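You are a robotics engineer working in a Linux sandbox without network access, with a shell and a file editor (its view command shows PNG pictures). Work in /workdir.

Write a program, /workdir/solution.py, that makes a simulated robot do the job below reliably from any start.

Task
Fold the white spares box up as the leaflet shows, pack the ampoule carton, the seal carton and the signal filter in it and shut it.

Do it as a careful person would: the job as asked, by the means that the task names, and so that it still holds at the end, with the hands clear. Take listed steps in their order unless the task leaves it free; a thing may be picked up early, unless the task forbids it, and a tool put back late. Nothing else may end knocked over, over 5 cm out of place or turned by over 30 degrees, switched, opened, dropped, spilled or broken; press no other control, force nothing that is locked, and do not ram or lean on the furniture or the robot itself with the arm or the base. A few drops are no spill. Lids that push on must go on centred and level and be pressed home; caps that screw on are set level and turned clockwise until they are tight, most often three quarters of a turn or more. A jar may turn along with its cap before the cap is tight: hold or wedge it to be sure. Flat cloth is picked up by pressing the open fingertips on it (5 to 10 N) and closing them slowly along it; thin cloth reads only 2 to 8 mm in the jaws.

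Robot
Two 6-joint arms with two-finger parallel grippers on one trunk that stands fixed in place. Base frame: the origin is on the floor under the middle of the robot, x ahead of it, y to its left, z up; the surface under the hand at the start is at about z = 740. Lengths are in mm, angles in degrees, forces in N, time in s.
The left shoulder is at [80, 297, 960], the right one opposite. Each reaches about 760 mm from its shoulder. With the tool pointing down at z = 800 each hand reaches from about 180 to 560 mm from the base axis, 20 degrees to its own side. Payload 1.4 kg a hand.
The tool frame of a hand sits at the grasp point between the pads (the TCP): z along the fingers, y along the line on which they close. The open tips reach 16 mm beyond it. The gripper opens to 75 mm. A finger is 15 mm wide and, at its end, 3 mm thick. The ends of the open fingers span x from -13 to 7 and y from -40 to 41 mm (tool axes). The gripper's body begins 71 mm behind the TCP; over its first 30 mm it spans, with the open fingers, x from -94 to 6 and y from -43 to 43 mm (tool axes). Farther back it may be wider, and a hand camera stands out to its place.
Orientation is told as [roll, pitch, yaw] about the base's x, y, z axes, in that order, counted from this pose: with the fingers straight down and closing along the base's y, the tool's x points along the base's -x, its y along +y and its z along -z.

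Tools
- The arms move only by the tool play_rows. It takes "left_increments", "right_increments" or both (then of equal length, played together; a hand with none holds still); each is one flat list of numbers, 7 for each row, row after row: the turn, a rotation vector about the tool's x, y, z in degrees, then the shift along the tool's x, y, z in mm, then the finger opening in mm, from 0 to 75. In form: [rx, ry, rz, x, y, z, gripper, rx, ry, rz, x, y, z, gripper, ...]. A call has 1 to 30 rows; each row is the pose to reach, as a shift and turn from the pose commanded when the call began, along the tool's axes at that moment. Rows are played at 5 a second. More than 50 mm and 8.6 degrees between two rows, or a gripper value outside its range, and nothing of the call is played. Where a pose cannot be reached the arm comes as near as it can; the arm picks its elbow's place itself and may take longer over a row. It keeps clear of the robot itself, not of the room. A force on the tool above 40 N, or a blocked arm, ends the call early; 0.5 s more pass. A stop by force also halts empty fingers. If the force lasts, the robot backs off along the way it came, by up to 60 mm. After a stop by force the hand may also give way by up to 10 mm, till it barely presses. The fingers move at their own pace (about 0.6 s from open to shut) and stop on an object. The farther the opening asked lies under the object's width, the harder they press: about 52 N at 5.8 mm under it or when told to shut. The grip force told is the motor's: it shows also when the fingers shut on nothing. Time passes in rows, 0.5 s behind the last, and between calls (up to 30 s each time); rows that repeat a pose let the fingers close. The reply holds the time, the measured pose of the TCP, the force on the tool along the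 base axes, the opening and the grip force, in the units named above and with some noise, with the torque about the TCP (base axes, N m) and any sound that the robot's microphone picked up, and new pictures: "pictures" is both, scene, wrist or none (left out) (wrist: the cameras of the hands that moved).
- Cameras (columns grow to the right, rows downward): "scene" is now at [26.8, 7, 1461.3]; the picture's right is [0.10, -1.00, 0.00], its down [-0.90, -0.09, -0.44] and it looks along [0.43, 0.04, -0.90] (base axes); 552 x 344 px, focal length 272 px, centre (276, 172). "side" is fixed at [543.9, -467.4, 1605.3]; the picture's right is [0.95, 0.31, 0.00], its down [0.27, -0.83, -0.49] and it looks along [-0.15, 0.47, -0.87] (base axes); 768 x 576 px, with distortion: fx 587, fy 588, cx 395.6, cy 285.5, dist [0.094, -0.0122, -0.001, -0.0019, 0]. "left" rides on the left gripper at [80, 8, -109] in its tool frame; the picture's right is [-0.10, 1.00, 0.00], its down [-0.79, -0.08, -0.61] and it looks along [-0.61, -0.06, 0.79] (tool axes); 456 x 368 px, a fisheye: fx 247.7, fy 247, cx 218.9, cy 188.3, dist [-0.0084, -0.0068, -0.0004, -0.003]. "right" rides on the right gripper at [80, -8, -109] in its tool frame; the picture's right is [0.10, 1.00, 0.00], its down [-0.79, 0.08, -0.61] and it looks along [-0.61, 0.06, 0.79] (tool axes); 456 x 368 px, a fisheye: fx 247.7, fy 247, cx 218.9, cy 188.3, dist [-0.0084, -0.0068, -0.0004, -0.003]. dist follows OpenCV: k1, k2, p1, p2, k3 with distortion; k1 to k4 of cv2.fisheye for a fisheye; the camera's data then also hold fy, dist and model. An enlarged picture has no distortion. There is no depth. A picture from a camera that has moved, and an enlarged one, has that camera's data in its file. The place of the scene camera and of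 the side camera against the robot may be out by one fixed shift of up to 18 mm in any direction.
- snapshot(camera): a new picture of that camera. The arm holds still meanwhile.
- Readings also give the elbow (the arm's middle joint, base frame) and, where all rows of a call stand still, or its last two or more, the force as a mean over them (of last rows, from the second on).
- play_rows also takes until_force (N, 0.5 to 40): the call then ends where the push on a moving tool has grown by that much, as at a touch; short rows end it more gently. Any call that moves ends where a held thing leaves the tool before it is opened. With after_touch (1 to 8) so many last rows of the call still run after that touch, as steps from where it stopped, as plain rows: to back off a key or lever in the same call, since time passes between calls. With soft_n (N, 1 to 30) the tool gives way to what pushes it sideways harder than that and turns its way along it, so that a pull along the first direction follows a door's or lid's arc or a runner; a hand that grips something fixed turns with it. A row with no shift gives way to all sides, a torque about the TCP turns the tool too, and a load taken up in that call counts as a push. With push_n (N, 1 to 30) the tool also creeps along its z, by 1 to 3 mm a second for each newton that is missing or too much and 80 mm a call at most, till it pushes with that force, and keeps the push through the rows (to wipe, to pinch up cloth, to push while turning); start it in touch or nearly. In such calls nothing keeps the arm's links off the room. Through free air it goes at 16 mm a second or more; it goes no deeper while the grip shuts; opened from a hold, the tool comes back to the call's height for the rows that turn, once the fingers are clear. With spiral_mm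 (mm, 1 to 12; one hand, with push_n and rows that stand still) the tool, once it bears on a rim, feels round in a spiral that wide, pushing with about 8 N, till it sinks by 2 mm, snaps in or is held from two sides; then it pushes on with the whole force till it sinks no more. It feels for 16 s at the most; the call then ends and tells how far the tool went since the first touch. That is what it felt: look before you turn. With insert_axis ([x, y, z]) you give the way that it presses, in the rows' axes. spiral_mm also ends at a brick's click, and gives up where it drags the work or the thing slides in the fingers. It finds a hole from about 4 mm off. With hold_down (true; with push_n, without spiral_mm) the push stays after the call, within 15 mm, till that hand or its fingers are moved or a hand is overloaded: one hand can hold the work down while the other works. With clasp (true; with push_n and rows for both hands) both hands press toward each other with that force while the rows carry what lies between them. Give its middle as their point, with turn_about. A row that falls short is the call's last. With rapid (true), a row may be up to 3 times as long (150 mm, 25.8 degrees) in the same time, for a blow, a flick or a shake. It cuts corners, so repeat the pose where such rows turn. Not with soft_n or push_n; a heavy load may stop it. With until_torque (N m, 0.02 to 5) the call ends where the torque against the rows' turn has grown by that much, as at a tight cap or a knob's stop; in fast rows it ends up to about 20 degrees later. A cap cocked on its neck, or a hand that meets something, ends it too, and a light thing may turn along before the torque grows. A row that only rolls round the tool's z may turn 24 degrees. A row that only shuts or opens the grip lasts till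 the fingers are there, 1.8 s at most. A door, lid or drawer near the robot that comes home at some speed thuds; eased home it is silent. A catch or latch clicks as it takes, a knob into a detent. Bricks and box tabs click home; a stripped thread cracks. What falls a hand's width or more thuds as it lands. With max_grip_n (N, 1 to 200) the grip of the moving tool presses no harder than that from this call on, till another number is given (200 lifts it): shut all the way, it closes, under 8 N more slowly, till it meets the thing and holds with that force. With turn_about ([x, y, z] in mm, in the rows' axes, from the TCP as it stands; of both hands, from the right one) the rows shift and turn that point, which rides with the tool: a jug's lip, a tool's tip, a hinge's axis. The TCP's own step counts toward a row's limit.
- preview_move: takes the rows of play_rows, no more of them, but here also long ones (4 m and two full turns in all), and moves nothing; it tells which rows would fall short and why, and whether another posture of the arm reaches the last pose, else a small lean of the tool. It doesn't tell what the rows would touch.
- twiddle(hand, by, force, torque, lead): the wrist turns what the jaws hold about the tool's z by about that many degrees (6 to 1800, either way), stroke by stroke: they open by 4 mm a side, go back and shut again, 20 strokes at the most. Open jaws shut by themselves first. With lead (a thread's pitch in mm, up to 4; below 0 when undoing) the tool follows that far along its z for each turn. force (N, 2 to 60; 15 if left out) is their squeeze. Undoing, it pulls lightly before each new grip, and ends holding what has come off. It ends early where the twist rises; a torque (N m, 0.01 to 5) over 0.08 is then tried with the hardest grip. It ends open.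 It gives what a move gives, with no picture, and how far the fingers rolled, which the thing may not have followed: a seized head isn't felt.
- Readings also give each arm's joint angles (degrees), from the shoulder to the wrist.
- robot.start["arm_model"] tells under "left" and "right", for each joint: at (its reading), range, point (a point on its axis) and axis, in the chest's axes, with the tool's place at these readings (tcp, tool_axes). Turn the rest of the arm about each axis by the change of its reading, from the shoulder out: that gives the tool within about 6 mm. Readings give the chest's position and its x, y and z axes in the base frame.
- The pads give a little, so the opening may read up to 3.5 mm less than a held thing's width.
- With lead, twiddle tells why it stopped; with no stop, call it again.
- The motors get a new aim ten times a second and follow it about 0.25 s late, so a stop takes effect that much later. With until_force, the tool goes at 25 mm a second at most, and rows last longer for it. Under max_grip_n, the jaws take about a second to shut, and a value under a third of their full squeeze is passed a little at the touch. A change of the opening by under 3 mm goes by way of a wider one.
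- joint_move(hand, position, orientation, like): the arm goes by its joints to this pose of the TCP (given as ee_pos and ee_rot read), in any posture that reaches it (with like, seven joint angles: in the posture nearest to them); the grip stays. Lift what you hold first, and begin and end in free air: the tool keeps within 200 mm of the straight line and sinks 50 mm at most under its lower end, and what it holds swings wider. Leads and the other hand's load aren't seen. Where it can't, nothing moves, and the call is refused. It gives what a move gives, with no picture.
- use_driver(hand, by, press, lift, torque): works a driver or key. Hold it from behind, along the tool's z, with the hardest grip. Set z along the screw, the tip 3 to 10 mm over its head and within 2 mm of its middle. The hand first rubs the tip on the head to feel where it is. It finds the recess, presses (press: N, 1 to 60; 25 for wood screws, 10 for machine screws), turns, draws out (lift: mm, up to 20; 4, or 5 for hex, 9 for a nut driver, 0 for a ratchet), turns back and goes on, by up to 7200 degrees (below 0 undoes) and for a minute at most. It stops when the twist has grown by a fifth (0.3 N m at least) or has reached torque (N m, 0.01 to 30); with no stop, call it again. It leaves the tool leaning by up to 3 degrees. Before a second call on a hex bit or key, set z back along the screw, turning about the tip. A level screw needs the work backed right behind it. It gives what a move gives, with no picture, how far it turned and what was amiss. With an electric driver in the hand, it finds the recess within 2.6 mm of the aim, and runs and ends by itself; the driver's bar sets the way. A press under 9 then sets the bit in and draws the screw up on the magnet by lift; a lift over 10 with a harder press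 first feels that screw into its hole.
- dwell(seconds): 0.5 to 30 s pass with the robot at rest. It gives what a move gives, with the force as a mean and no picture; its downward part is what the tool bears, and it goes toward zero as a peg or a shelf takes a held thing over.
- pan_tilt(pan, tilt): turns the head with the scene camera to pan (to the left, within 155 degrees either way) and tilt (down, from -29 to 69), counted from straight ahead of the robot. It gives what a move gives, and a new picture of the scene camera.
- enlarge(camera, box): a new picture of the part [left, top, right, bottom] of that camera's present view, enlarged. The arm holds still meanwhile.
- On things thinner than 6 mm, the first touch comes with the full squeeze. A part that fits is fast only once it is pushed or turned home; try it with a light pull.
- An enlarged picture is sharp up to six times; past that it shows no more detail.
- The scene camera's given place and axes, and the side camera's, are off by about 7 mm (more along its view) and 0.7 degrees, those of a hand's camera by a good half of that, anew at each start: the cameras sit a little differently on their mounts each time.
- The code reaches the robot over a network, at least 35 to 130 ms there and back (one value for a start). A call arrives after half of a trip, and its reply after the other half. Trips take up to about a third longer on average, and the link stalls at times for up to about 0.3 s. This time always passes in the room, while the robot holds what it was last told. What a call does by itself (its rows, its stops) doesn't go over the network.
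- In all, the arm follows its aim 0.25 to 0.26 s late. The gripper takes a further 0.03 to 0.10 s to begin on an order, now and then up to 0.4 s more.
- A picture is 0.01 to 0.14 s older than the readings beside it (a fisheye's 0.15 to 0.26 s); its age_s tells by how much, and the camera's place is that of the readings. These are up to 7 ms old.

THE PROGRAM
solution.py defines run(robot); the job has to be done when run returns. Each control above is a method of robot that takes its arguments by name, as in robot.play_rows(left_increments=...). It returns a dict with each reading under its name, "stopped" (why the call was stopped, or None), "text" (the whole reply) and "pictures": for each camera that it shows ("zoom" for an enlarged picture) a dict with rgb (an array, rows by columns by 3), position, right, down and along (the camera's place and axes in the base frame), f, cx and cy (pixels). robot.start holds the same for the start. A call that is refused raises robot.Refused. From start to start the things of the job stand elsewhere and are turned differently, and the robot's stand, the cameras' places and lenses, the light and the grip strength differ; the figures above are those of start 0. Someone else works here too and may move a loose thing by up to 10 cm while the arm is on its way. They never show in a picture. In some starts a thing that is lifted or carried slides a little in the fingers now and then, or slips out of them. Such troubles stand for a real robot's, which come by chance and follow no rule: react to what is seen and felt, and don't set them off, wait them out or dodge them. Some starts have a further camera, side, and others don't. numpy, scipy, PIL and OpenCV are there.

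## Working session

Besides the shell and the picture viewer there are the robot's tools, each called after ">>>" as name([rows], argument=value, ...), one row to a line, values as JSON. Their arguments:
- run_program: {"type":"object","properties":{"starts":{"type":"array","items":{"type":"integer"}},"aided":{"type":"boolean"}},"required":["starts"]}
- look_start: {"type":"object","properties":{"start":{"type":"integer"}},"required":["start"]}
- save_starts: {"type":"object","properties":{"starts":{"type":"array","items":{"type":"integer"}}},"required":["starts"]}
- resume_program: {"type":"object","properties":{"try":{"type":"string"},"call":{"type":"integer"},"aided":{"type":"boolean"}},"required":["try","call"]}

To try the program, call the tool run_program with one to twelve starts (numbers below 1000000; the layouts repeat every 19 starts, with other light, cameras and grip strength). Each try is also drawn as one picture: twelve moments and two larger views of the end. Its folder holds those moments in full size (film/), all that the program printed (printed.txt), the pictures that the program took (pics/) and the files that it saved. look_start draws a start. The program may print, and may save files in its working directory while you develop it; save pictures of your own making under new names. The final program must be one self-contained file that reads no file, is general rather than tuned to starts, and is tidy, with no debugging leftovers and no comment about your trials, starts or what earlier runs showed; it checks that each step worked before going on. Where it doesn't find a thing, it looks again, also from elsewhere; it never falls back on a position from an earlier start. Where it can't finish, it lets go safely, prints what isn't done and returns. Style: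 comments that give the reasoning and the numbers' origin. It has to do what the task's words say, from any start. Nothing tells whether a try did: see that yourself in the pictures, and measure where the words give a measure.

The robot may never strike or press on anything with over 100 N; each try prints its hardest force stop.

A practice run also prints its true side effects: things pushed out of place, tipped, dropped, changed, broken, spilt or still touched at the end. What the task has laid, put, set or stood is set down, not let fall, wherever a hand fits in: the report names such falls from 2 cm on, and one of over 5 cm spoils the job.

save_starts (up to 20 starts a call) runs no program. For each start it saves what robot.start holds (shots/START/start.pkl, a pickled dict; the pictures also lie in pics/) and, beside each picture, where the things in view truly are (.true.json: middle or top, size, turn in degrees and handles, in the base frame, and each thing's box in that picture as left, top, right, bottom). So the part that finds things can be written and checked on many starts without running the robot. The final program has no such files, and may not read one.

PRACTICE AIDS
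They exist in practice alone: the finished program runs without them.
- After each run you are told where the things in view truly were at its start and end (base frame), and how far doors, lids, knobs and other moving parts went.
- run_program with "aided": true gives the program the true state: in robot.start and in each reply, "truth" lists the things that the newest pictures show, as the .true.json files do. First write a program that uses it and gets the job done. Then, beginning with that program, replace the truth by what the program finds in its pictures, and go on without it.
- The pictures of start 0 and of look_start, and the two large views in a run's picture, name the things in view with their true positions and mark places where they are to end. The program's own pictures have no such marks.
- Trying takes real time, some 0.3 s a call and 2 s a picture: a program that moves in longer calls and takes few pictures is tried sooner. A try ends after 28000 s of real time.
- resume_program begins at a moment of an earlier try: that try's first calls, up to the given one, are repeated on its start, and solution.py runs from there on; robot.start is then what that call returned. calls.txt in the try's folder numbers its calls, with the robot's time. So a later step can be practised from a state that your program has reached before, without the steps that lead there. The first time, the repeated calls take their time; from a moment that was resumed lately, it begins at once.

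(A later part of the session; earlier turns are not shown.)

```bash
cd /workdir; cat src/kin.py src/box.py src/see.py
```

```text
"""Fold the white spares box, pack it and shut it."""
from contextlib import suppress
from dataclasses import dataclass, field, replace

import cv2
import numpy as np
from scipy.linalg import block_diag
from scipy.optimize import least_squares
from scipy.spatial.transform import Rotation as Rot

UP = np.array([0.0, 0.0, 1.0])
DOWN = np.diag([-1.0, 1.0, -1.0])        # the tool's axes with the fingers down and no yaw


class Trouble(Exception):
    """A step did not work."""


def rv(v):
    """The rotation matrix of a rotation vector in degrees."""
    return Rot.from_rotvec(np.array(v, float), degrees=True).as_matrix()


def to_rv(R):
    return Rot.from_matrix(R).as_rotvec(degrees=True)


def unit(v):
    v = np.asarray(v, float)
    return v / np.linalg.norm(v)


def sin(degrees):
    return np.sin(np.radians(degrees))


def cos(degrees):
    return np.cos(np.radians(degrees))


def cross(a, b):
    """np.cross for rows of three, without its overhead."""
    return a[..., [1, 2, 0]] * b[..., [2, 0, 1]] - a[..., [2, 0, 1]] * b[..., [1, 2, 0]]


def tool_axes(z, x):
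    """The tool's axes from the way the fingers point and, roughly, the side that the hand camera is on."""
    z = unit(z)
    x = unit(x - z * np.dot(x, z))
    return np.column_stack([x, np.cross(z, x), z])


# ---------------------------------------------------------------- the box
# The blank in its own frame: u across, v from the front wall to the lid, w up from the card's middle plane.
# The outline was measured on rectified pictures of the flat blank.
TABLE, CARD = 740.0, 3.0


def both_halves(half):
    return half + [(-u, v) for u, v in half[::-1]]


def mirrored(points, su):
    return [(su * u, v) for u, v in points]


# name: (parent, a point of the crease, the way from the crease into the panel, outline)
PANELS = {
    'base': (None, (0, 0), (0, 1), both_halves([(101.5, -81.5), (101.5, -78), (101.5, 78), (101.5, 81.5)])),
    'front': ('base', (0, -81.5), (0, -1), both_halves([(101.5, -81.5), (103, -87), (103, -129.5), (99.5, -129.5)])),
    'top': ('front', (0, -129.5), (0, -1), both_halves([(99.5, -129.5), (99.5, -136.5)])),
    'inner': ('top', (0, -136.5), (0, -1), both_halves([(99.5, -136.5), (96, -180.2), (72.5, -180.2), (71, -183.2),
                                                         (39, -183.2), (37.5, -180.2)])),
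    'back': ('base', (0, 81.5), (0, 1), both_halves([(101.5, 81.5), (101.5, 129.5), (97.2, 129.5)])),
    'lid': ('back', (0, 129.5), (0, 1), both_halves([(97.2, 129.5), (97.2, 135.3), (97.2, 275.6), (97.2, 282.7), (92, 282.7)])),
    'flap': ('lid', (0, 282.7), (0, 1), both_halves([(92, 282.7), (80, 322.3)])),
}
for su, tag in ((-1, '-'), (1, '+')):
    PANELS['side' + tag] = ('base', (su * 101.5, 0), (su, 0), mirrored(
        [(101.5, -78), (104.5, -78), (148, -78), (149.5, -78), (149.5, 78), (148, 78), (104.5, 78), (101.5, 78)], su))
    PANELS['front ear' + tag] = ('side' + tag, (su * 126, -78), (0, -1), mirrored(
        [(104.5, -78), (104.5, -136.4), (137.5, -136.4), (148, -116), (148, -78)], su))
    PANELS['back ear' + tag] = ('side' + tag, (su * 126, 78), (0, 1), mirrored(
        [(104.5, 78), (104.5, 132.7), (137.5, 132.7), (148, 113), (148, 78)], su))
    PANELS['wing' + tag] = ('lid', (su * 97.2, 205), (su, 0), mirrored(
        [(97.2, 135.3), (104.5, 136.7), (113, 142.2), (121, 150.7), (129, 162.9), (137.2, 179), (137.2, 260), (97.2, 275.6)], su))
SLOTS = [mirrored([(36.2, -76.7), (73.8, -76.7), (73.8, -71.9), (36.2, -71.9)], su) for su in (-1, 1)]
NAMES = list(PANELS)


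def inside(outline, uv):
    """Which of the points lie within the outline (crossing number)."""
    a = np.array(outline, float)
    b = np.roll(a, -1, 0)
    u, v = uv[:, :1], uv[:, 1:2]
    with np.errstate(divide='ignore', invalid='ignore'):
        crossing = ((a[:, 1] > v) != (b[:, 1] > v)) & (u < a[:, 0] + (v - a[:, 1]) * (b[:, 0] - a[:, 0]) / (b[:, 1] - a[:, 1]))
    return crossing.sum(1) % 2 == 1


def edge_samples(step=4.0):
    """Points along all edges: panel, place, outward normal, and the panel beyond it (-1 at a cut edge)."""
    rows = []
    for i, (parent, _, _, outline) in enumerate(PANELS.values()):
        for loop, sign in [(outline, 1)] + [(slot, -1) for slot in SLOTS if parent is None]:
            a = np.array(loop, float)
            b = np.roll(a, -1, 0)
            sign *= np.sign(np.sum(a[:, 0] * b[:, 1] - a[:, 1] * b[:, 0]))
            for p, q in zip(a, b):
                n = int(np.linalg.norm(q - p) / step)
                if n == 0:
                    continue
                out = sign * unit([q[1] - p[1], p[0] - q[0]])
                beyond = [j for j, other in enumerate(PANELS.values())
                          if j != i and inside(other[3], ((p + q) / 2 + 0.2 * out)[None])[0]]
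                if not beyond or NAMES[beyond[0]] == parent:        # a crease is listed once, with its child panel
                    rows += [(i, *(p + (q - p) * (k + 0.5) / n), 0, *out, 0, beyond[0] if beyond else -1) for k in range(n)]
    rows = np.array(rows)
    return rows[:, 0].astype(int), rows[:, 1:4], rows[:, 4:7], rows[:, 7].astype(int)


EDGE_PANEL, EDGE_POINT, EDGE_OUT, EDGE_BEYOND = edge_samples()
# CARRIES[i, j]: panel i moves when crease j is folded.
CARRIES = np.eye(len(NAMES), dtype=bool)
for i, name in enumerate(NAMES[1:], 1):
    CARRIES[i] |= CARRIES[NAMES.index(PANELS[name][0])]


class Box:
    """Where the box is and how far each crease is folded. Called with (u, v, height), it gives that point."""

    def __init__(self, x, y, yaw, angles=None):
        self.o = np.array([x, y, TABLE], float)
        self.R = rv([0, 0, yaw])
        self.angle = dict(angles or dict.fromkeys(NAMES, 0.0))

    def __call__(self, u, v, h):
        return self.o + self.R @ np.array([u, v, h], float)

    @property
    def yaw(self):
        return np.degrees(np.arctan2(self.R[1, 0], self.R[0, 0]))

    def local(self, p):
        return (p - self.o) @ self.R

    def copy(self, **angles):
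        other = Box(0, 0, 0, {**self.angle, **angles})
        other.o, other.R = self.o.copy(), self.R.copy()
        return other

    def frames(self):
        """For each panel the turn and shift that take the flat blank to the room, and its crease's point and axis."""
        out = []
        for name, (parent, at, way, _) in PANELS.items():
            at, axis = np.array([*at, 0.0]), np.array([way[1], -way[0], 0.0])
            R, t = (self.R, self(0, 0, CARD / 2)) if parent is None else out[NAMES.index(parent)][:2]
            fold = rv(axis * self.angle[name])
            out.append((R @ fold, t + R @ (at - fold @ at), t + R @ at, R @ axis))
        return [np.array(column) for column in zip(*out)]

    def edges(self):
        """Points along all edges and creases."""
        R, t, _, _ = self.frames()
        return np.einsum('nij,nj->ni', R[EDGE_PANEL], EDGE_POINT) + t[EDGE_PANEL]

    def point(self, name, u, v, w=0.0):
        R, t, _, _ = self.frames()
        return R[NAMES.index(name)] @ [u, v, w] + t[NAMES.index(name)]


# ---------------------------------------------------------------- cameras and the fit of the box to a picture
class View:
    """A picture with its camera. The pose may be replaced by a better one."""

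    def __init__(self, picture, doubt=(0, 0)):
        self.doubt = doubt                                                # how far the pose may be out: mm, degrees
        self.rgb = np.asarray(picture['rgb'])
        self.p = np.array(picture['position'], float)
        self.R = Rot.from_matrix(np.column_stack([picture[k] for k in ('right', 'down', 'along')])).as_matrix()
        self.f = np.array([picture['f'], picture.get('fy', picture['f'])], float)
        self.c = np.array([picture['cx'], picture['cy']]) - 0.5          # to indices of pixel centres
        self.fisheye = picture['dist'] if picture.get('model') == 'fisheye' else None
        # White card against brown table and brown flutes shows best in blue; the logarithm takes the light's level out.
        blue = self.rgb[..., 2].astype(np.float32)
        self.level = np.log(blue + 0.1 * np.percentile(blue, 90) + 1).astype(np.float32)
        self.hidden = np.zeros(blue.shape, np.uint8)
        if self.fisheye is not None:                                      # the lens is black beyond 56 degrees
            rows, columns = np.indices(blue.shape)
            self.hidden[np.hypot(columns - self.c[0], rows - self.c[1]) > 0.96 * self.f[0]] = 1

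    def project(self, P):
        d = (P - self.p) @ self.R
        if self.fisheye is None:
            return self.c + self.f * d[..., :2] / np.maximum(d[..., 2:], 1e-3)
        r = np.linalg.norm(d[..., :2], axis=-1, keepdims=True) + 1e-9
        t = np.minimum(np.arctan2(r, d[..., 2:]), 1.3)
        return self.c + self.f * d[..., :2] / r * t * (1 + sum(k * t ** (2 * i + 2) for i, k in enumerate(self.fisheye)))

    def ray(self, pixel):
        xy = (np.asarray(pixel, float) - self.c) / self.f
        if self.fisheye is not None:
            r = t = np.linalg.norm(xy, axis=-1, keepdims=True) + 1e-9
            for _ in range(6):
                t = r / (1 + sum(k * t ** (2 * i + 2) for i, k in enumerate(self.fisheye)))
            xy = xy / r * np.tan(np.minimum(t, 1.4))
        d = np.concatenate([xy, np.ones_like(xy[..., :1])], -1) @ self.R.T
        return d / np.linalg.norm(d, axis=-1, keepdims=True)

    def on_level(self, pixel, z):
        d = self.ray(pixel)
        return self.p + d * (z - self.p[2]) / np.minimum(d[..., 2:], -1e-3)

    def shows(self, pixel, margin=3):
        h, w = self.hidden.shape
        x, y = np.round(pixel).astype(int).T
        within = (x >= margin) & (x < w - margin) & (y >= margin) & (y < h - margin)
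        return within & (self.hidden[y.clip(0, h - 1), x.clip(0, w - 1)] == 0)

    def hide(self, points, margin=0):
        """Mark what the convex hull of these points covers."""
        points = points[(points - self.p) @ self.R[:, 2] > 5]
        if len(points) > 2:
            hull = cv2.convexHull(self.project(points).clip(-3000, 3000).astype(np.int32))
            cv2.fillConvexPoly(self.hidden, hull, 1)
            cv2.polylines(self.hidden, [hull], True, 1, 2 * margin + 1)


def sample(image, pixel):
    pixel = np.asarray(pixel, np.float32)
    flat = pixel.reshape(pixel.shape[0], -1, 2)
    return cv2.remap(image, flat[..., 0], flat[..., 1], cv2.INTER_LINEAR,
                     borderMode=cv2.BORDER_REPLICATE).reshape(pixel.shape[:-1] + image.shape[2:])


def first_panel(frames, eye, P):
    """How far along each line from the eye through P the first panel lies (1 is at P; inf if there is none)."""
    nearest = np.full(len(P), np.inf)
    for R, t, (parent, _, _, outline) in zip(frames[0], frames[1], PANELS.values()):
        e, d = (eye - t) @ R, (P - eye) @ R
        with np.errstate(divide='ignore', invalid='ignore'):
            for w in (-CARD / 2, CARD / 2):
                s = (w - e[2]) / d[:, 2]
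                uv = e[:2] + s[:, None] * d[:, :2]
                hit = (s > 0) & (s < nearest) & (uv >= np.min(outline, 0)).all(1) & (uv <= np.max(outline, 0)).all(1)
                if hit.any():
                    hit[hit] = inside(outline, uv[hit])
                    for slot in SLOTS if parent is None else []:
                        hit[hit] = ~inside(slot, uv[hit])
                    nearest[hit] = s[hit]
    return nearest


def visible_edges(view, box, only=None):
    """Where the picture should step from white to darker: panel, point, direction of the edge and way to the dark."""
    frames = box.frames()
    pick = np.ones(len(EDGE_PANEL), bool) if only is None else CARRIES[EDGE_PANEL, NAMES.index(only)]
    panel, beyond = EDGE_PANEL[pick], EDGE_BEYOND[pick]
    R = frames[0][panel]
    P = np.einsum('nij,nj->ni', R, EDGE_POINT[pick]) + frames[1][panel]
    out, normal = np.einsum('nij,nj->ni', R, EDGE_OUT[pick]), R[:, :, 2]
    along = np.cross(normal, out)
    to_eye = view.p - P
    distance = np.linalg.norm(to_eye, axis=1)
    across = np.cross(along, to_eye)
    across /= np.linalg.norm(across, axis=1, keepdims=True)
    across *= np.sign(np.sum(across * out, 1) + 1e-9)[:, None]
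    face = normal * np.sign(np.sum(normal * to_eye, 1))[:, None] * CARD / 2
    cut = beyond < 0
    # The brown cut face counts once it is most of a pixel wide.
    flutes = cut & (np.sum(out * to_eye, 1) / distance * CARD * view.f[0] / distance > 0.8)
    # A crease is an outline where both its panels lie to one side of the line of sight.
    into_parent = np.einsum('nij,nj->ni', frames[0][beyond], EDGE_OUT[pick])
    rim = ~cut & (np.sum(into_parent * across, 1) < -0.1)
    near = np.where(cut[:, None], P + face, P + across * CARD / 2)
    seen = first_panel(frames, view.p, near + 0.3 * across) > 1 - 4 / distance
    clear = np.isinf(first_panel(frames, view.p, near + 1.2 * across))
    use = seen & (flutes | (clear & (cut | rim)))
    # The far border of a cut face shows too where white card lies behind it.
    far = P - face
    behind = first_panel(frames, view.p, far + 1.2 * across)
    use_far = seen & flutes & (behind > 1) & np.isfinite(behind)
    panel, P = np.r_[panel[use], panel[use_far]], np.r_[near[use], far[use_far]]
    along, dark = np.r_[along[use], along[use_far]], np.r_[across[use], -across[use_far]]
    pixel = view.project(P)
    tangent = view.project(P + 0.1 * along) - pixel
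    n = np.column_stack([-tangent[:, 1], tangent[:, 0]]) / (np.linalg.norm(tangent, axis=1, keepdims=True) + 1e-12)
    n *= np.sign(np.sum((view.project(P + 0.1 * dark) - pixel) * n, 1))[:, None]
    ok = view.shows(pixel) & ((P - view.p) @ view.R[:, 2] > 20)
    return panel[ok], P[ok], pixel[ok], n[ok], frames


def steps(view, pixel, n, reach):
    """The fall in brightness along each normal, every half pixel from -reach to reach, averaged over 5 pixels of edge."""
    s = np.arange(-reach - 1, reach + 1.1, 0.5)
    line = pixel[:, None] + s[:, None] * n[:, None]
    tangent = np.column_stack([-n[:, 1], n[:, 0]])[:, None]
    level = sum(sample(view.level, line + k * tangent) for k in (-2, 0, 2)) / 3
    return s[2:-2], level[:, :-4] - level[:, 4:]


STEP = 0.13      # least fall of the log brightness, over 2 pixels, that counts as an edge; grain gives about 0.03


def support(view, box, only=None, reach=1.5):
    """How many of the edge points that should show do show, and how many should."""
    _, _, pixel, n, _ = visible_edges(view, box, only)
    if len(pixel) == 0:
        return 0.0, 0
    return float(np.clip(steps(view, pixel, n, reach)[1].max(1) / STEP - 0.5, 0, 1).sum()), len(pixel)


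def edge_rows(view, box, reach):
    """For each edge point found: how far (pixels) the picture's edge lies from it, and how that changes with the
    camera's pose, the box's pose and the creases."""
    panel, P, pixel, n, frames = visible_edges(view, box)
    if len(P) == 0:
        return np.zeros(0), np.zeros((0, 6)), np.zeros((0, 6 + len(NAMES)))
    s, fall = steps(view, pixel, n, reach)
    peak = (fall[:, 1:-1] >= fall[:, :-2]) & (fall[:, 1:-1] > fall[:, 2:]) & (fall[:, 1:-1] > STEP)
    k = np.argmax(peak * np.minimum(fall[:, 1:-1], 0.5) * np.exp(-0.5 * (s[1:-1] / reach) ** 2), 1) + 1
    a, b, c = (fall[np.arange(len(k)), k + j] for j in (-1, 0, 1))
    offset = np.where(peak.any(1), s[k] + 0.25 * (a - c) / np.minimum(a - 2 * b + c, -1e-6), 0)
    found = peak.any(1) & view.shows(pixel + offset[:, None] * n)
    slope = np.column_stack([np.sum((view.project(P + 0.1 * e) - pixel) * n, 1) / 0.1 for e in np.eye(3)])
    folding = np.einsum('nji,ji->nj', np.cross(P[:, None] - frames[2], slope[:, None]), frames[3]) * CARRIES[panel]
    return (offset[found], -np.c_[slope, np.radians(np.cross(P - view.p, slope))][found],
            np.c_[slope, np.radians(np.cross(P - box.o, slope)), np.radians(folding)][found])


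def fit(views, box, place=(0, 0), tilt=(0, 0), folds={}, reaches=(6, 4, 3, 2, 2)):
    """Move the cameras, the box and its creases till the model's edges lie on the pictures'.

    The arguments tell how far each may be out (mm, degrees); 0 holds it. Views and box are changed in place.
    Returns the information matrix of the first camera's pose, and the standard error of each crease.
    """
    sigma = np.r_[np.repeat([view.doubt for view in views], 3), place[0], place[0], tilt[0], tilt[1], tilt[1], place[1],
                  [folds.get(name, 0) for name in NAMES]]
    free = sigma > 0
    prior = np.diag(sigma[free] ** -2.0)
    moved = np.zeros(len(sigma))
    for reach in reaches:
        offset, of_camera, of_box = zip(*(edge_rows(view, box, reach) for view in views))
        offset, J = np.concatenate(offset), np.c_[block_diag(*of_camera), np.concatenate(of_box)]
        step = np.zeros(len(sigma))
        for scale in (reach, reach / 2, max(reach / 4, 0.5), max(reach / 6, 0.5)):
            # Neighbouring points share their errors, so each counts as one good to only a pixel and a half.
            weight = 1 / (1 + ((offset - J @ step) / scale) ** 2) ** 2 / 1.5 ** 2
            H = J.T @ (J * weight[:, None])
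            step[free] = np.linalg.solve(H[np.ix_(free, free)] + prior, (J.T @ (weight * offset))[free] - prior @ moved[free])
        moved += step
        *cameras, whole, turns = np.split(step, 6 * np.arange(1, len(views) + 2))
        for view, change in zip(views, cameras):
            view.p, view.R = view.p + change[:3], rv(change[3:]) @ view.R
        box.o, box.R = box.o + whole[:3], rv(whole[3:]) @ box.R
        for name, turn in zip(NAMES, turns):
            box.angle[name] += turn
    error = np.zeros(len(sigma))
    error[free] = np.sqrt(np.diag(np.linalg.inv(H[np.ix_(free, free)] + prior)))
    return H[:6, :6], dict(zip(NAMES, error[-len(NAMES):]))


def agreement(view, pixel, n, blur):
    """For each set of edge points, how many of them lie near an edge of the picture that runs their way."""
    smooth = cv2.GaussianBlur(view.level, (0, 0), blur)
    fall = -np.dstack([cv2.Sobel(smooth, cv2.CV_32F, 1, 0), cv2.Sobel(smooth, cv2.CV_32F, 0, 1)]) / 8
    fall *= (view.hidden == 0)[..., None] / np.maximum(np.linalg.norm(fall, axis=2, keepdims=True), 0.08 / blur)
    fall[[0, -1]] = fall[:, [0, -1]] = 0
    return (np.sum(sample(fall, pixel) * n, -1).clip(0) ** 2).sum(1)


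def grid(*spans):
    """All combinations of steps from -limit to limit, for each (limit, step)."""
    return np.stack(np.meshgrid(*[step * np.arange(-round(limit / step), round(limit / step) + 1) for limit, step in spans]), -1).reshape(-1, len(spans))


def aim(view, box, spread):
    """Turn the camera, by up to spread degrees, to where the most edges agree: the start for fit."""
    _, P, _, n, _ = visible_edges(view, box)
    turns = view.R @ Rot.from_rotvec(grid((spread, 0.8), (spread, 0.8), (spread, 2)), degrees=True).as_matrix()
    view.R = turns[agreement(view, view.project(view.p + (P[::2] - view.p) @ turns @ view.R.T), n[::2], 2).argmax()]


def shift(views, box, loose, distance, turn):
    """The box, moved and turned on the table to where the most edges of its known panels agree."""
    step = max(2, distance / 20)
    moves = grid((distance, step), (distance, step), (turn, max(1, turn / 8)))
    turns = Rot.from_rotvec(moves[:, 2:] * UP, degrees=True).as_matrix()
    score = -1e-3 * np.linalg.norm(moves, axis=1)
    for view in views:
        panel, P, _, n, _ = visible_edges(view, box)
        known = np.flatnonzero(~CARRIES[panel][:, [NAMES.index(name) for name in loose]].any(1))[::2]
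        if len(known):
            moved = box.o + (P[known] - box.o) @ turns.transpose(0, 2, 1) + moves[:, None] * [1, 1, 0]
            score += agreement(view, view.project(moved), n[known], max(1, 0.4 * step * view.f[0] / np.linalg.norm(view.p - box.o)))
    dx, dy, yaw = moves[score.argmax()]
    return Box(box.o[0] + dx, box.o[1] + dy, box.yaw + yaw, box.angle)
```

```bash
cd /workdir; cat src/arm.py
```

```text
# ---------------------------------------------------------------- the arms
JOINTS = [0, 1, 3, 4, 5, 6]                         # the third of the seven readings is no joint
STIFFNESS = np.array([80.0, 80, 80, 12, 10, 10])    # N m/rad, from pressing on the table: command against reading
FLEX = np.array([0.03, 0.03, 0.05, 0.45, 0.5, 0.45])  # degrees per N m that a joint bends without its motor reading it
TIP = np.array([0.0, 0.0, 16.0])                    # the fingers' end, in the tool frame
# What is unknown of an arm, and by how much: joint zeros, further flex under its own weight, shift and turn of its
# foot, shift and turn of its camera.
UNKNOWN = np.array([1, 1.5, 1, 4, 4, 4] + [0.01, 0.05, 0.1, 0.3, 0.4, 0.01] + [25, 25, 10, 0.5, 1.2, 1] + [4] * 3 + [0.5] * 3)
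WORK = np.array([370.0, 0.0, TABLE])                # the foot's turn is counted about the middle of the work


@dataclass
class Pose:
    """Where a hand truly is to be, and the force that it is to exert there at the tool point `at`."""
    p: np.ndarray
    R: np.ndarray
    gap: float
    push: np.ndarray = field(default_factory=lambda: np.zeros(3))
    at: np.ndarray = field(default_factory=lambda: TIP)

    def but(self, **changes):
        return replace(self, **changes)

    def raised(self, height):
        return replace(self, p=self.p + height * UP, push=np.zeros(3))

    def toward(self, other, t):
        """Part of the way to another pose. The fingers go at once: they take small steps badly."""
        return Pose(self.p + t * (other.p - self.p), rv(t * to_rv(other.R @ self.R.T)) @ self.R, other.gap,
                    self.push + t * (other.push - self.push), self.at + t * (other.at - self.at))


def touching(point, R, gap, at=TIP, push=(0, 0, 0)):
    """The pose that has the tool point `at` on this point."""
    at = np.array(at, float)
    return Pose(point - R @ at, R, gap, np.array(push, float), at)


def finger_points(gap, side):
    """Corners of one finger in the tool frame: 3 mm thick at its end, widening toward the gripper's body."""
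    return np.array([(x, side * (gap / 2 + y), z) for x, y, z in [
        (6, 0, 16), (6, 3.5, 16), (-7, 0, 16), (-7, 3.5, 16), (6, 0, -70), (6, 24, -70), (-94, 0, -60), (-94, 22, -70)]])


def block(xs, ys, zs):
    return np.array([(x, y, z) for x in xs for y in ys for z in zs], float)


BODY = block((6, -94), (-63, 63), (-71, -160))      # as wide as the robot's own guard takes it to be
JAWS = block((6, -70), (-57, 57), (-20, -71))       # likewise
LENS = block((65, 95), (-23, 23), (-94, -124))
PLATFORM = block((-200, 165), (-400, 400), (840,))      # the top of the robot's platform, from where its guard stops a hand


class Arm:
    """One arm: its kinematics, its errors as the hand camera shows them, its readings and its aim."""

    def __init__(self, name, start):
        model, chest = start['arm_model'][name], np.array(start['chest position'])
        self.name, self.side = name, 1 if name == 'left' else -1
        self.q0, self.limits = np.array(model['at'])[JOINTS], np.array(model['range'])[JOINTS]
        self.points = np.array(model['point'])[JOINTS] + chest
        self.axes = np.array([unit(model['axis'][j]) for j in JOINTS])
        self.p0, self.R0 = model['tcp'] + chest, Rot.from_matrix(np.array(model['tool_axes']).T).as_matrix()
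        self.skew = [np.cross(np.eye(3), axis) for axis in self.axes]
        # The arm lies in an upright plane; there its links are complex numbers (outward + i upward), the hand pointing down.
        centre = self.points[5] + self.axes[5] * ((self.points[4] - self.points[5]) @ self.axes[5])
        plane = np.cross(self.axes[1], UP) + 1j * UP
        self.wrist, self.shoulder = (centre - self.p0) @ self.R0, (self.points[1] - self.points[0]) @ plane
        self.links = np.diff(np.r_[self.points[1:4], [centre]] @ plane) * [1, 1, -1j / np.exp(1j * np.angle(self.R0[:, 2] @ plane))]
        self.sense = np.sign([self.axes[0] @ UP, 1, 1, 1, self.axes[4] @ plane.real, self.axes[5] @ self.R0[:, 2]])
        self.zero = np.zeros(6)
        self.zero = self.q0 - self.solve(self.p0, self.R0)[0]
        self.error = np.zeros(len(UNKNOWN))
        self.read(start)
        self.sent = self.told                       # the commanded pose, in the robot's own reckoning
        self.goal, self.trim, self.in_step = Pose(self.p, self.R, 75), np.zeros(3), False
        view = View(start['pictures'][name])
        self.mount = (view.p - self.told[0]) @ self.told[1], self.told[1].T @ view.R

    def chain(self, q):
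        """The tool's place and axes, and each joint's point and axis, at these joint angles."""
        R, t, points, axes = np.eye(3), np.zeros(3), [], []
        for K, axis, point, d in zip(self.skew, self.axes, self.points, np.radians(q - self.q0)):
            points.append(R @ point + t)
            axes.append(R @ axis)
            Q = np.eye(3) + np.sin(d) * K + (1 - np.cos(d)) * K @ K
            t, R = t + R @ (point - Q @ point), R @ Q
        return R @ self.p0 + t, R @ self.R0, np.array(points), np.array(axes)

    def solve(self, p, R):
        """Joint angles for a pose, and by how much (mm) the wrist is within the reach of upper arm and forearm."""
        upper, fore, last = self.links
        wrist = p + R @ self.wrist - self.points[0]
        bearing = np.arctan2(wrist[1], wrist[0])
        out, across = np.array([np.cos(bearing), np.sin(bearing), 0]), np.array([-np.sin(bearing), np.cos(bearing), 0])
        pitch = np.arctan2(-R[:, 2] @ out, -R[2, 2])
        span = wrist @ out + 1j * wrist[2] - self.shoulder - last * np.exp(-1j * pitch)
        inner = np.arccos(np.clip((abs(span) ** 2 - abs(upper) ** 2 - abs(fore) ** 2) / (2 * abs(upper * fore)), -1, 1))
        elbow = inner + np.angle(fore / upper)
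        shoulder = np.angle((upper + fore * np.exp(-1j * elbow)) / span)
        hinge = np.sin(pitch) * UP - np.cos(pitch) * out
        q = [bearing, shoulder, elbow, pitch - shoulder - elbow, np.arcsin(R[:, 2] @ across), np.arctan2(-hinge @ R[:, 1], hinge @ R[:, 0])]
        return self.sense * np.degrees(q) + self.zero, abs(upper) + abs(fore) - abs(span)

    def torques(self, q, force, at):
        """What a force on the tool point `at` does to the joints, and what the arm's own weight does (N m)."""
        p, R, points, axes = self.chain(q)
        masses = [(1, (points[1] + points[2]) / 2, 15), (2, (points[2] + points[3]) / 2, 12), (3, points[4], 6),
                  (5, p + R @ [-30, 0, -100], 9)]   # last joint that bears it, place, weight in N: rough guesses do
        weight = sum(-cross(axes, place - points)[:, 2] * newtons * (np.arange(6) <= last) for last, place, newtons in masses)
        return cross(axes, p + R @ at - points) @ force / 1000, weight / 1000

    def truly(self, q, load, weight, error):
        """The tool's true pose at these readings."""
        p, R, _, _ = self.chain(q + error[:6] + error[6:12] * weight + FLEX * (weight + load))
        turn = rv(error[15:18])
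        return WORK + turn @ (p - WORK) + error[12:15], turn @ R

    def camera(self, p, R, error):
        return p + R @ (self.mount[0] + error[18:21]), R @ rv(error[21:24]) @ self.mount[1]

    def joints(self, pose):
        """The joint command that brings about a pose and its push, and the reach that is left."""
        turn = rv(self.error[15:18])
        p = WORK + turn.T @ (pose.p - WORK - self.error[12:15])
        q, spare = self.solve(p, turn.T @ pose.R)
        load, weight = self.torques(q, -pose.push, pose.at)
        return q - self.error[:6] - self.error[6:12] * weight - FLEX * (weight + load) - np.degrees(load / STIFFNESS), spare

    def read(self, reply):
        key = self.name + '_'
        self.told = np.array(reply[key + 'ee_pos']), Rot.from_euler('xyz', reply[key + 'ee_rot'], degrees=True).as_matrix() @ DOWN
        self.q = self.solve(*self.told)[0]
        self.force, self.gap, self.grip = np.array(reply[key + 'contact_force']), reply[key + 'finger_gap'], reply[key + 'grasp_force']
        self.load, self.weight = self.torques(self.q, self.force, np.zeros(3))
        self.load += self.chain(self.q)[3] @ reply[key + 'ft_torque']
        self.p, self.R = self.truly(self.q, self.load, self.weight, self.error)

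    def point(self, at):
        return self.p + np.asarray(at, float) @ self.R.T

    def calibrate(self, sightings):
        """Fit the arm's errors to where its camera truly was: (joints, weight, place, axes, information) each."""
        # The model is good to about half a millimetre and 0.15 degrees, however good a picture is.
        floor = np.diag([0.5] * 3 + [0.15] * 3) ** 2
        scales = [np.linalg.cholesky(np.linalg.inv(np.linalg.inv(s[4] + 1e-3 * np.eye(6)) / 4 + floor)).T for s in sightings]

        def misses(error):
            out = [error / UNKNOWN]
            for (q, weight, p, R, _), scale in zip(sightings, scales):
                p1, R1 = self.camera(*self.truly(q, 0, weight, error), error)
                out.append(scale @ np.r_[p - p1, to_rv(R @ R1.T)])
            return np.concatenate(out)

        result = least_squares(misses, self.error, loss='soft_l1', f_scale=2, x_scale=UNKNOWN, ftol=1e-3)
        self.error = result.x
        self.p, self.R = self.truly(self.q, self.load, self.weight, self.error)
        self.goal = Pose(self.p, self.R, self.goal.gap)
        return np.sqrt(np.mean(result.fun[len(UNKNOWN):].reshape(-1, 6) ** 2, 1))

    def park(self):
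        """Beside the table's near corner, out of the scene camera's view of it."""
        return Pose(np.array([250.0, 520 * self.side, 930]), DOWN, self.goal.gap)


class Rig:
    """The robot, moved by true poses."""

    def __init__(self, robot):
        self.robot = robot
        self.arms = [Arm(name, robot.start) for name in ('left', 'right')]

    def call(self, control, **arguments):
        reply = getattr(self.robot, control)(**arguments)
        if 'clock' in reply:
            for arm in self.arms:
                arm.read(reply)
        return reply

    def other(self, arm):
        return self.arms[arm is self.arms[0]]

    def play(self, paths, **options):
        """Play a row for each pose, of one arm or of both together. Tells whether the rows ran to their end."""
        count = max(map(len, paths.values()))
        commands = {}
        for arm, path in paths.items():
            commands[arm] = [Pose(*arm.sent, arm.goal.gap)]
            for pose in path + path[-1:] * (count - len(path)):
                q = np.clip(arm.joints(pose.but(p=pose.p + arm.trim))[0], *arm.limits.T)
                commands[arm].append(Pose(*arm.chain(q)[:2], pose.gap))
            arm.goal = path[-1]
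        rows = {arm: [] for arm in paths}
        for i in range(count):      # a row may be 50 mm and 8.6 degrees long
            pairs = {arm: path[i:i + 2] for arm, path in commands.items()}
            parts = 1 + int(max(max(np.linalg.norm(b.p - a.p) / 49, np.linalg.norm(to_rv(b.R @ a.R.T)) / 8.5) for a, b in pairs.values()))
            for arm, (a, b) in pairs.items():
                rows[arm] += [a.toward(b, (k + 1) / parts) for k in range(parts)]
        for first in range(0, max(map(len, rows.values())), 30):
            arguments = {}
            for arm in paths:
                p, R = arm.sent
                part = rows[arm][first:first + 30]
                arguments[arm.name + '_increments'] = [float(x) for row in part for x in (*to_rv(R.T @ row.R), *(row.p - p) @ R, row.gap)]
                arm.sent = part[-1].p, part[-1].R
            reply = self.call('play_rows', **arguments, **options)
            if reply['stopped'] or 'out of reach' in reply['text']:
                for arm in paths:
                    arm.sent, arm.goal, arm.in_step = arm.told, Pose(arm.p, arm.R, arm.goal.gap), False
                return False
        return True

    @staticmethod
    def line(start, *poses, speed=120, spin=40):
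        """Rows, five a second, that go through these poses at this speed (mm/s) and spin (degrees/s)."""
        rows = []
        for a, b in zip((start,) + poses, poses):
            count = int(max(np.linalg.norm(b.p - a.p) / speed, np.linalg.norm(to_rv(b.R @ a.R.T)) / spin) * 5 - 1e-6) + 1
            rows += [a.toward(b, (k + 1) / count) for k in range(count)]
        return rows

    def go(self, arm, *poses, speed=120, spin=40, **options):
        return self.play({arm: self.line(arm.goal, *poses, speed=speed, spin=spin)}, **options)

    def must(self, arm, *poses, **options):
        if not self.go(arm, *poses, **options):
            raise Trouble('the %s hand was stopped on its way' % arm.name)

    def settle(self, arm):
        """Friction leaves the hand a millimetre or three short; aim that much farther from now on."""
        arm.trim = arm.trim + np.clip(arm.goal.p - arm.p, -4, 4)

    def travel(self, arm, pose, height=TABLE + 130):
        """Up to a clear height, across, and down to a pose in free air."""
        arm.trim = np.zeros(3)
        start, end = arm.goal.raised(max(0, height - arm.goal.p[2])), pose.raised(max(0, height - pose.p[2]))
        rows = self.line(arm.goal, start, speed=200)
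        if not arm.in_step:     # after a stop the commanded pose is unknown, and only a joint move sets it anew
            self.play({arm: rows})
            arm.sent, rows = arm.told, []
            with suppress(self.robot.Refused):
                self.call('joint_move', hand=arm.name, position=arm.told[0].tolist(), like=np.insert(arm.q, 2, 0).tolist(),
                          orientation=Rot.from_matrix(arm.told[1] @ DOWN).as_euler('xyz', degrees=True).tolist())
                arm.in_step = True
        # The hand turns as its joints would, so that the wrist never has to pass its stop.
        (q0, _), (q1, _) = arm.joints(start), arm.joints(end)
        ways = [start.toward(end, t).but(R=arm.truly(q0 + t * (q1 - q0), 0, 0, arm.error)[1]) for t in (0.25, 0.5, 0.75)]
        rows += self.line(start, *ways, end, speed=230, spin=42) + self.line(end, pose, speed=200)
        if not self.play({arm: rows}, max_grip_n=200):
            raise Trouble('the %s hand was stopped on its way' % arm.name)

    def cover(self, view, arm, margin):
        """Mark what an arm hides in a view."""
        for side in (-1, 1):
            view.hide(arm.point(finger_points(arm.gap, side)), margin)
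        view.hide(arm.point(block((6, -30, -94), (-46, 46), (-71, -100))), margin)
        if np.linalg.norm(view.p - arm.point(arm.mount[0])) > 30:
            view.hide(arm.point(np.r_[LENS, block((0, -75), (-30, 30), (-100, -200))]), margin)
            points = arm.chain(arm.q)[2]
            for a, b in zip(points[1:4], points[2:5]):
                view.hide(np.r_[a + block(*[(-50, 50)] * 3), b + block(*[(-50, 50)] * 3)], margin)

    def hand_view(self, arm, doubt, margin=5):
        """A picture of a hand's camera, placed by the calibrated arm."""
        view = View(self.call('snapshot', camera=arm.name)['pictures'][arm.name], doubt)
        view.p, view.R = arm.camera(arm.p, arm.R, arm.error)
        return self.covered(view, margin)

    def covered(self, view, margin):
        if view.fisheye is None:
            view.hide(PLATFORM, 4)
        for arm in self.arms:
            self.cover(view, arm, margin)
        return view

    def rest(self):
        self.call('dwell', seconds=0.5)     # a fisheye's picture is up to a quarter of a second old
```

```bash
cd /workdir; cat src/find.py src/job.py
```

```text
# ---------------------------------------------------------------- finding things in the scene picture
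GRID = 3.0       # mm per cell of the table's map
MAP = np.dstack(np.meshgrid(np.arange(60, 800, GRID), np.arange(-680, 680, GRID), [TABLE], indexing='ij')).reshape(-1, 454, 3)


def logs(view):
    """The picture as logarithms, which take the light's level out: brightness, blue against red, green against red."""
    r, g, b = np.log(view.rgb.astype(np.float32) + 4).transpose(2, 0, 1)
    return np.dstack([(r + g + b) / 3, b - r, g - r])


def table_map(view):
    """The same laid out on the table, and where it shows."""
    pixel = view.project(MAP + CARD * UP)
    shown = view.shows(pixel.reshape(-1, 2)).reshape(MAP.shape[:2])
    return *sample(cv2.GaussianBlur(logs(view), (0, 0), 0.7), pixel).transpose(2, 0, 1), shown


def stencil(outlines, yaw):
    """Outlines (mm), turned and drawn at the map's scale about the middle of a square."""
    shape = np.zeros((201, 201), np.uint8)
    for outline in outlines:
        cells = np.array(outline) @ rv([0, 0, yaw])[:2, :2].T / GRID + 100
        cv2.fillPoly(shape, [np.round(cells[:, ::-1]).astype(np.int32)], 1)
    return shape


def best_match(image, plus, minus):
    """Where on the map the mean under one stencil most exceeds that under another, and by how much."""
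    padded = cv2.copyMakeBorder(image.astype(np.float32), *[100] * 4, cv2.BORDER_CONSTANT, value=0)
    score = cv2.matchTemplate(padded, (plus / plus.sum() - minus / minus.sum()).astype(np.float32), cv2.TM_CCORR)
    return score.max(), MAP[np.unravel_index(score.argmax(), score.shape)]


def whiteness(view):
    """On the map: 0.5 for white card, -0.5 for the table, 0 where it is hidden."""
    bright, blue, _, shown = table_map(view)
    middle = shown & (abs(MAP[..., 1]) < 450) & (MAP[..., 0] > 230) & (MAP[..., 0] < 520)   # table and blank, little else
    dull, full = np.percentile((bright + blue)[middle], [30, 85])
    return np.where(shown, np.clip((bright + blue - dull) / (full - dull), 0, 1) - 0.5, 0)


def blank_guesses(view):
    """Places of the flat blank, best first: white within its outline and not white just outside."""
    white, guesses = whiteness(view), []
    for yaw in range(0, 360, 3):
        shape = stencil([np.subtract(outline, [0, 70]) for _, _, _, outline in PANELS.values()], yaw)
        score, p = best_match(white, shape, cv2.dilate(shape, np.ones((11, 11), np.uint8)) - shape)
        guesses.append((score, Box(*(p - rv([0, 0, yaw]) @ [0, 70, 0])[:2], yaw)))
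    peaks = [g for k, g in enumerate(guesses) if g[0] >= max(guesses[k - 1][0], guesses[(k + 1) % len(guesses)][0])]
    return [box for _, box in sorted(peaks, key=lambda g: -g[0])[:4]]


def find_blank(view):
    """The flat blank in a scene picture, or None. The camera's pose is corrected by it."""
    p, R = view.p, view.R
    for box in blank_guesses(view):
        view.p, view.R = p, R
        fit([view], box, place=(30, 5), reaches=(6, 5, 4, 3, 2, 2))
        shown, due = support(view, box, reach=0.5)
        if due > 200 and shown > 0.8 * due:
            return box
    view.p, view.R = p, R
    return None


def rectangle(x0, x1, y0, y1):
    return [(x0, y0), (x1, y0), (x1, y1), (x0, y1)]


class Surroundings:
    """The table, as far as it shows, and the leaflet: a card 420 mm wide and 265 high that leans back by 20 degrees."""

    def __init__(self, view, box):
        bright, blue, green, shown = table_map(view)
        covered = inside(cv2.convexHull(box.edges()[:, :2].astype(np.float32))[:, 0], MAP[..., :2].reshape(-1, 2)).reshape(shown.shape)
        around = cv2.dilate(covered.astype(np.uint8), np.ones((31, 31), np.uint8)).astype(bool) & shown & ~covered
        brown = shown & (np.hypot(blue - np.median(blue[around]), 2 * (green - np.median(green[around]))) < 0.13)
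        brown = cv2.morphologyEx(brown.astype(np.uint8), cv2.MORPH_OPEN, np.ones((7, 7), np.uint8)).astype(bool)
        labels = cv2.connectedComponents((brown | covered).astype(np.uint8))[1]
        self.table = cv2.convexHull(MAP[brown & (labels == labels[covered][0])][:, :2].astype(np.float32))
        # Its foot: white beyond it, table before it and to both sides.
        white = whiteness(view) * ~covered
        card, bare = [rectangle(0, 30, -210, 210)], [rectangle(-18, -3, -210, 210), rectangle(-18, 30, 225, 260), rectangle(-18, 30, -260, -225)]
        score, self.foot, yaw = max(((*best_match(white, stencil(card, yaw), stencil(bare, yaw)), yaw) for yaw in range(-30, 31)), key=lambda m: m[0])
        self.R = rv([0, 0, yaw])
        if score < 0.3:
            raise Trouble('the leaflet was not found')

    def on_table(self, p):
        """How far a point lies within the table's edge."""
        return cv2.pointPolygonTest(self.table, (float(p[0]), float(p[1])), True)

    def off_leaflet(self, points):
        """How far the nearest of these points is from the leaflet."""
        depth, across, height = ((points - self.foot) @ self.R).T
        return np.max([height * sin(20) - depth * cos(20), abs(across) - 210, height - 265], 0).min()


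# Length and width. Of the filter it is the black body, without the two bright sockets. All three are 20 mm high.
ITEMS = {'ampoule carton': (92, 48), 'seal carton': (62, 42), 'signal filter': (70, 30)}
ITEM_HEIGHT = 20.0


@dataclass
class Item:
    p: np.ndarray       # its middle
    yaw: float          # of its length


def item_guesses(view, name, around):
    """Where the table has most of an item's colour. Its coloured rim is only a pixel wide here, too little for a fit."""
    bright, blue, green, shown = table_map(view)
    score = {'ampoule carton': blue - 0.15, 'seal carton': -0.7 - blue, 'signal filter': np.median(bright[shown]) - 0.5 - bright}[name]
    score = cv2.GaussianBlur((score.clip(0) * shown).astype(np.float32), (0, 0), 15 / GRID)
    peaks = np.argwhere((score == cv2.dilate(score, np.ones((31, 31), np.uint8))) & (score > 0))
    places = [MAP[i, j] for i, j in sorted(peaks, key=lambda ij: -score[ij[0], ij[1]])]
    return [p for p in places if around.on_table(p) > -10 and around.off_leaflet(p[None]) > 0][:3]


def item_pixels(view, name):
    """Where the picture has an item's colour. Blue against red is about 0 for white and black, and -0.45 for the table."""
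    bright, blue, green = logs(view).transpose(2, 0, 1)
    if name == 'ampoule carton':
        return blue > 0.4
    if name == 'seal carton':
        return (blue < -0.85) & (green < -0.42)
    return (bright < np.percentile(bright[view.hidden == 0], 70) - 0.8) & (blue > -0.27) & (blue < 0.3)


def find_items(view, name):
    """Patches that have an item's colour and outline, the best first."""
    mask = cv2.morphologyEx((item_pixels(view, name) & (view.hidden == 0)).astype(np.uint8), cv2.MORPH_CLOSE, np.ones((5, 5), np.uint8))
    ways = np.arange(0, 180, 5)
    normals = np.column_stack([cos(ways), sin(ways)])
    yaws = np.arange(0, 180.0)[:, None]
    length, width = ITEMS[name]
    found = []
    for contour in cv2.findContours(mask, cv2.RETR_EXTERNAL, cv2.CHAIN_APPROX_NONE)[0]:
        if len(contour) < 16:
            continue
        outline = view.on_level(contour[:, 0], TABLE + ITEM_HEIGHT / 2)
        # Seen askew, a block looks like its footprint smeared along the line of sight. Compare the widths in all directions.
        sight = outline.mean(0) - view.p
        reach = outline[:, :2] @ normals.T
        widths = np.ptp(reach, axis=0) - abs(normals @ sight[:2] * ITEM_HEIGHT / sight[2])
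        misses = widths - length * abs(cos(ways - yaws)) - width * abs(sin(ways - yaws))
        best = misses.std(1).argmin()
        miss = np.hypot(misses[best].std(), misses[best].mean() / 2)
        if miss < 6:
            middle = np.linalg.lstsq(normals, (reach.max(0) + reach.min(0)) / 2, rcond=None)[0]
            found.append((miss, Item(np.r_[middle, TABLE + ITEM_HEIGHT / 2], yaws[best, 0])))
        if DEBUG and abs(misses[best].mean()) < 30: print('   ', name, outline.mean(0), yaws[best], misses[best].std(), misses[best].mean())  # DEV
    return [item for _, item in sorted(found, key=lambda f: f[0])]
DEBUG = False  # DEV


# ---------------------------------------------------------------- seeing where things are
# Wrist roll (toward the other arm), lean to the side, lean ahead, height: wide turns make each joint's zero show.
SURVEY_POSES = [(0, 0, 0, 170), (-35, -22, 12, 110), (-70, 15, -15, 90), (-105, -20, 0, 130), (-135, 18, 15, 80),
                (-90, 25, 18, 60), (-60, -28, -12, 60), (-20, 26, -10, 110), (20, -25, 0, 70), (55, 20, 14, 90),
                (70, -15, -15, 120), (10, 0, 18, 50)]


class Sight:
    """What the robot knows of the box and what is around it, and how it looks."""

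    def __init__(self, robot):
        self.rig = Rig(robot)
        self.box = None

    def scene_view(self, point=None, width=0):
        """A picture of the scene camera, or one enlarged to this width (mm) around a point."""
        if point is None:
            view = View(self.rig.call('snapshot', camera='scene')['pictures']['scene'], (2, 0.15))
        else:
            middle, half = self.scene.project(point), np.array([0.5, 0.33]) * width * self.scene.f / np.linalg.norm(point - self.scene.p)
            size = self.scene.rgb.shape[1::-1]
            corners = np.r_[middle - half, middle + half].clip(0, size * 2).astype(int).tolist()
            view = View(self.rig.call('enlarge', camera='scene', box=corners)['pictures']['zoom'], (2, 0.15))
        view.p, view.R = view.p + self.scene_error[0], self.scene_error[1] @ view.R
        return self.rig.covered(view, 3)

    def survey(self):
        for arm in self.rig.arms:
            self.rig.travel(arm, arm.park())
        self.rig.call('pan_tilt', pan=0, tilt=62)
        self.scene_error = np.zeros(3), np.eye(3)
        self.scene = view = self.scene_view()
        p, R, view.doubt = view.p, view.R, (12, 0.7)
        self.box = find_blank(view)
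        self.scene_error = view.p - p, view.R @ R.T

    def room(self, arm, pose):
        """By how much (mm) a pose is within the arm's reach and clear of the platform and the leaflet."""
        q, spare = arm.joints(pose)
        slack = np.minimum(q - arm.limits[:, 0], arm.limits[:, 1] - q).min()
        p, R = arm.chain(q)[:2]
        points = p + np.r_[BODY, JAWS, LENS] @ R.T
        platform = np.maximum(points[:, 0] - PLATFORM[-1, 0], points[:, 2] - PLATFORM[-1, 2]).min()
        foot = np.linalg.norm(points[:, :2] - arm.points[0, :2], axis=1).min() - 70
        return min(spare - 10, 3 * slack, platform, foot)     # a degree of a joint is worth about 3 mm at the hand

    def watch(self, arm):
        """Stand a hand aside, with its camera looking at the box."""
        toward = np.array([0.25, -arm.side, -0.6])
        pose = Pose(np.array([300, self.box(0, 60, 0)[1] + arm.side * 300, TABLE + 170]), tool_axes(toward, UP), 75)
        self.rig.travel(arm, pose)

    def calibrate(self, arm):
        """Learn an arm's errors from pictures of the flat blank."""
        sightings = []
        outline = self.box.o + EDGE_POINT[EDGE_BEYOND < 0][::3] @ self.box.R.T
        for k, (roll, aside, ahead, height) in enumerate(SURVEY_POSES):
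            R = rv([arm.side * aside, ahead, 0]) @ rv([0, 0, arm.side * roll]) @ DOWN
            choices = [Pose(np.array([x, arm.side * y, TABLE + height]), R, 0) for x in (270, 310, 350, 390) for y in range(-120, 301, 60)]

            def in_view(pose):
                p, axes = arm.camera(pose.p, pose.R, arm.error)
                d = (outline - p) @ axes
                return np.sum((abs(d[:, 0]) < 0.9 * d[:, 2]) & (abs(d[:, 1] + 0.15 * d[:, 2]) < 0.6 * d[:, 2]))

            pose = next((pose for pose in sorted(choices, key=in_view, reverse=True) if self.room(arm, pose) > 15), None)
            if pose is None:
                continue
            self.rig.travel(arm, pose, height=TABLE + 60)
            self.rig.rest()
            view = self.rig.hand_view(arm, (25, 4), margin=10)
            aim(view, self.box, 6 if len(sightings) > 3 else 13)
            information, _ = fit([view], self.box, reaches=(20, 14, 10, 6, 4, 3, 2, 2))
            shown, due = support(view, self.box, reach=0.5)
            if due > 80 and shown > 0.85 * due:
                sightings.append((arm.q, arm.weight, view.p, view.R, information))
                misses = arm.calibrate(sightings)
        log('misses', misses, '\n', arm.error)  # DEV
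        self.rig.travel(arm, arm.park())

    def look(self, arm, loose={}, moved=(14, 4)):
        """Bring the box's place and creases up to date. `loose` tells the range of creases whose angle is not known."""
        rig = self.rig
        rig.rest()
        # What error the working arm has left is put on the box, so that it cancels when this hand reaches for it.
        views = [rig.hand_view(arm, (0.3, 0.1)), rig.hand_view(rig.other(arm), (3, 0.5)), self.scene_view(self.box(0, 50, 30), 620)]
        box = shift(views, self.box, loose, *moved)
        for name, (low, high) in loose.items():
            angles = np.arange(low, high + 1, 2.0)
            scores = [sum(np.dot(support(view, box.copy(**{name: angle}), name, 2.5), [1, -0.5]) for view in views) for angle in angles]
            box.angle[name] = angles[np.argmax(scores)]
        folds = {name: 2 for name in NAMES[1:] if abs(box.angle[name]) > 3} | dict.fromkeys(loose, 6)
        _, error = fit(views, box, place=(4, 1.5), tilt=(0.8, 0.2), folds=folds, reaches=(7, 5, 3, 2, 2))
        self.box = box
        seen(self, views, error)  # DEV
        return error
```

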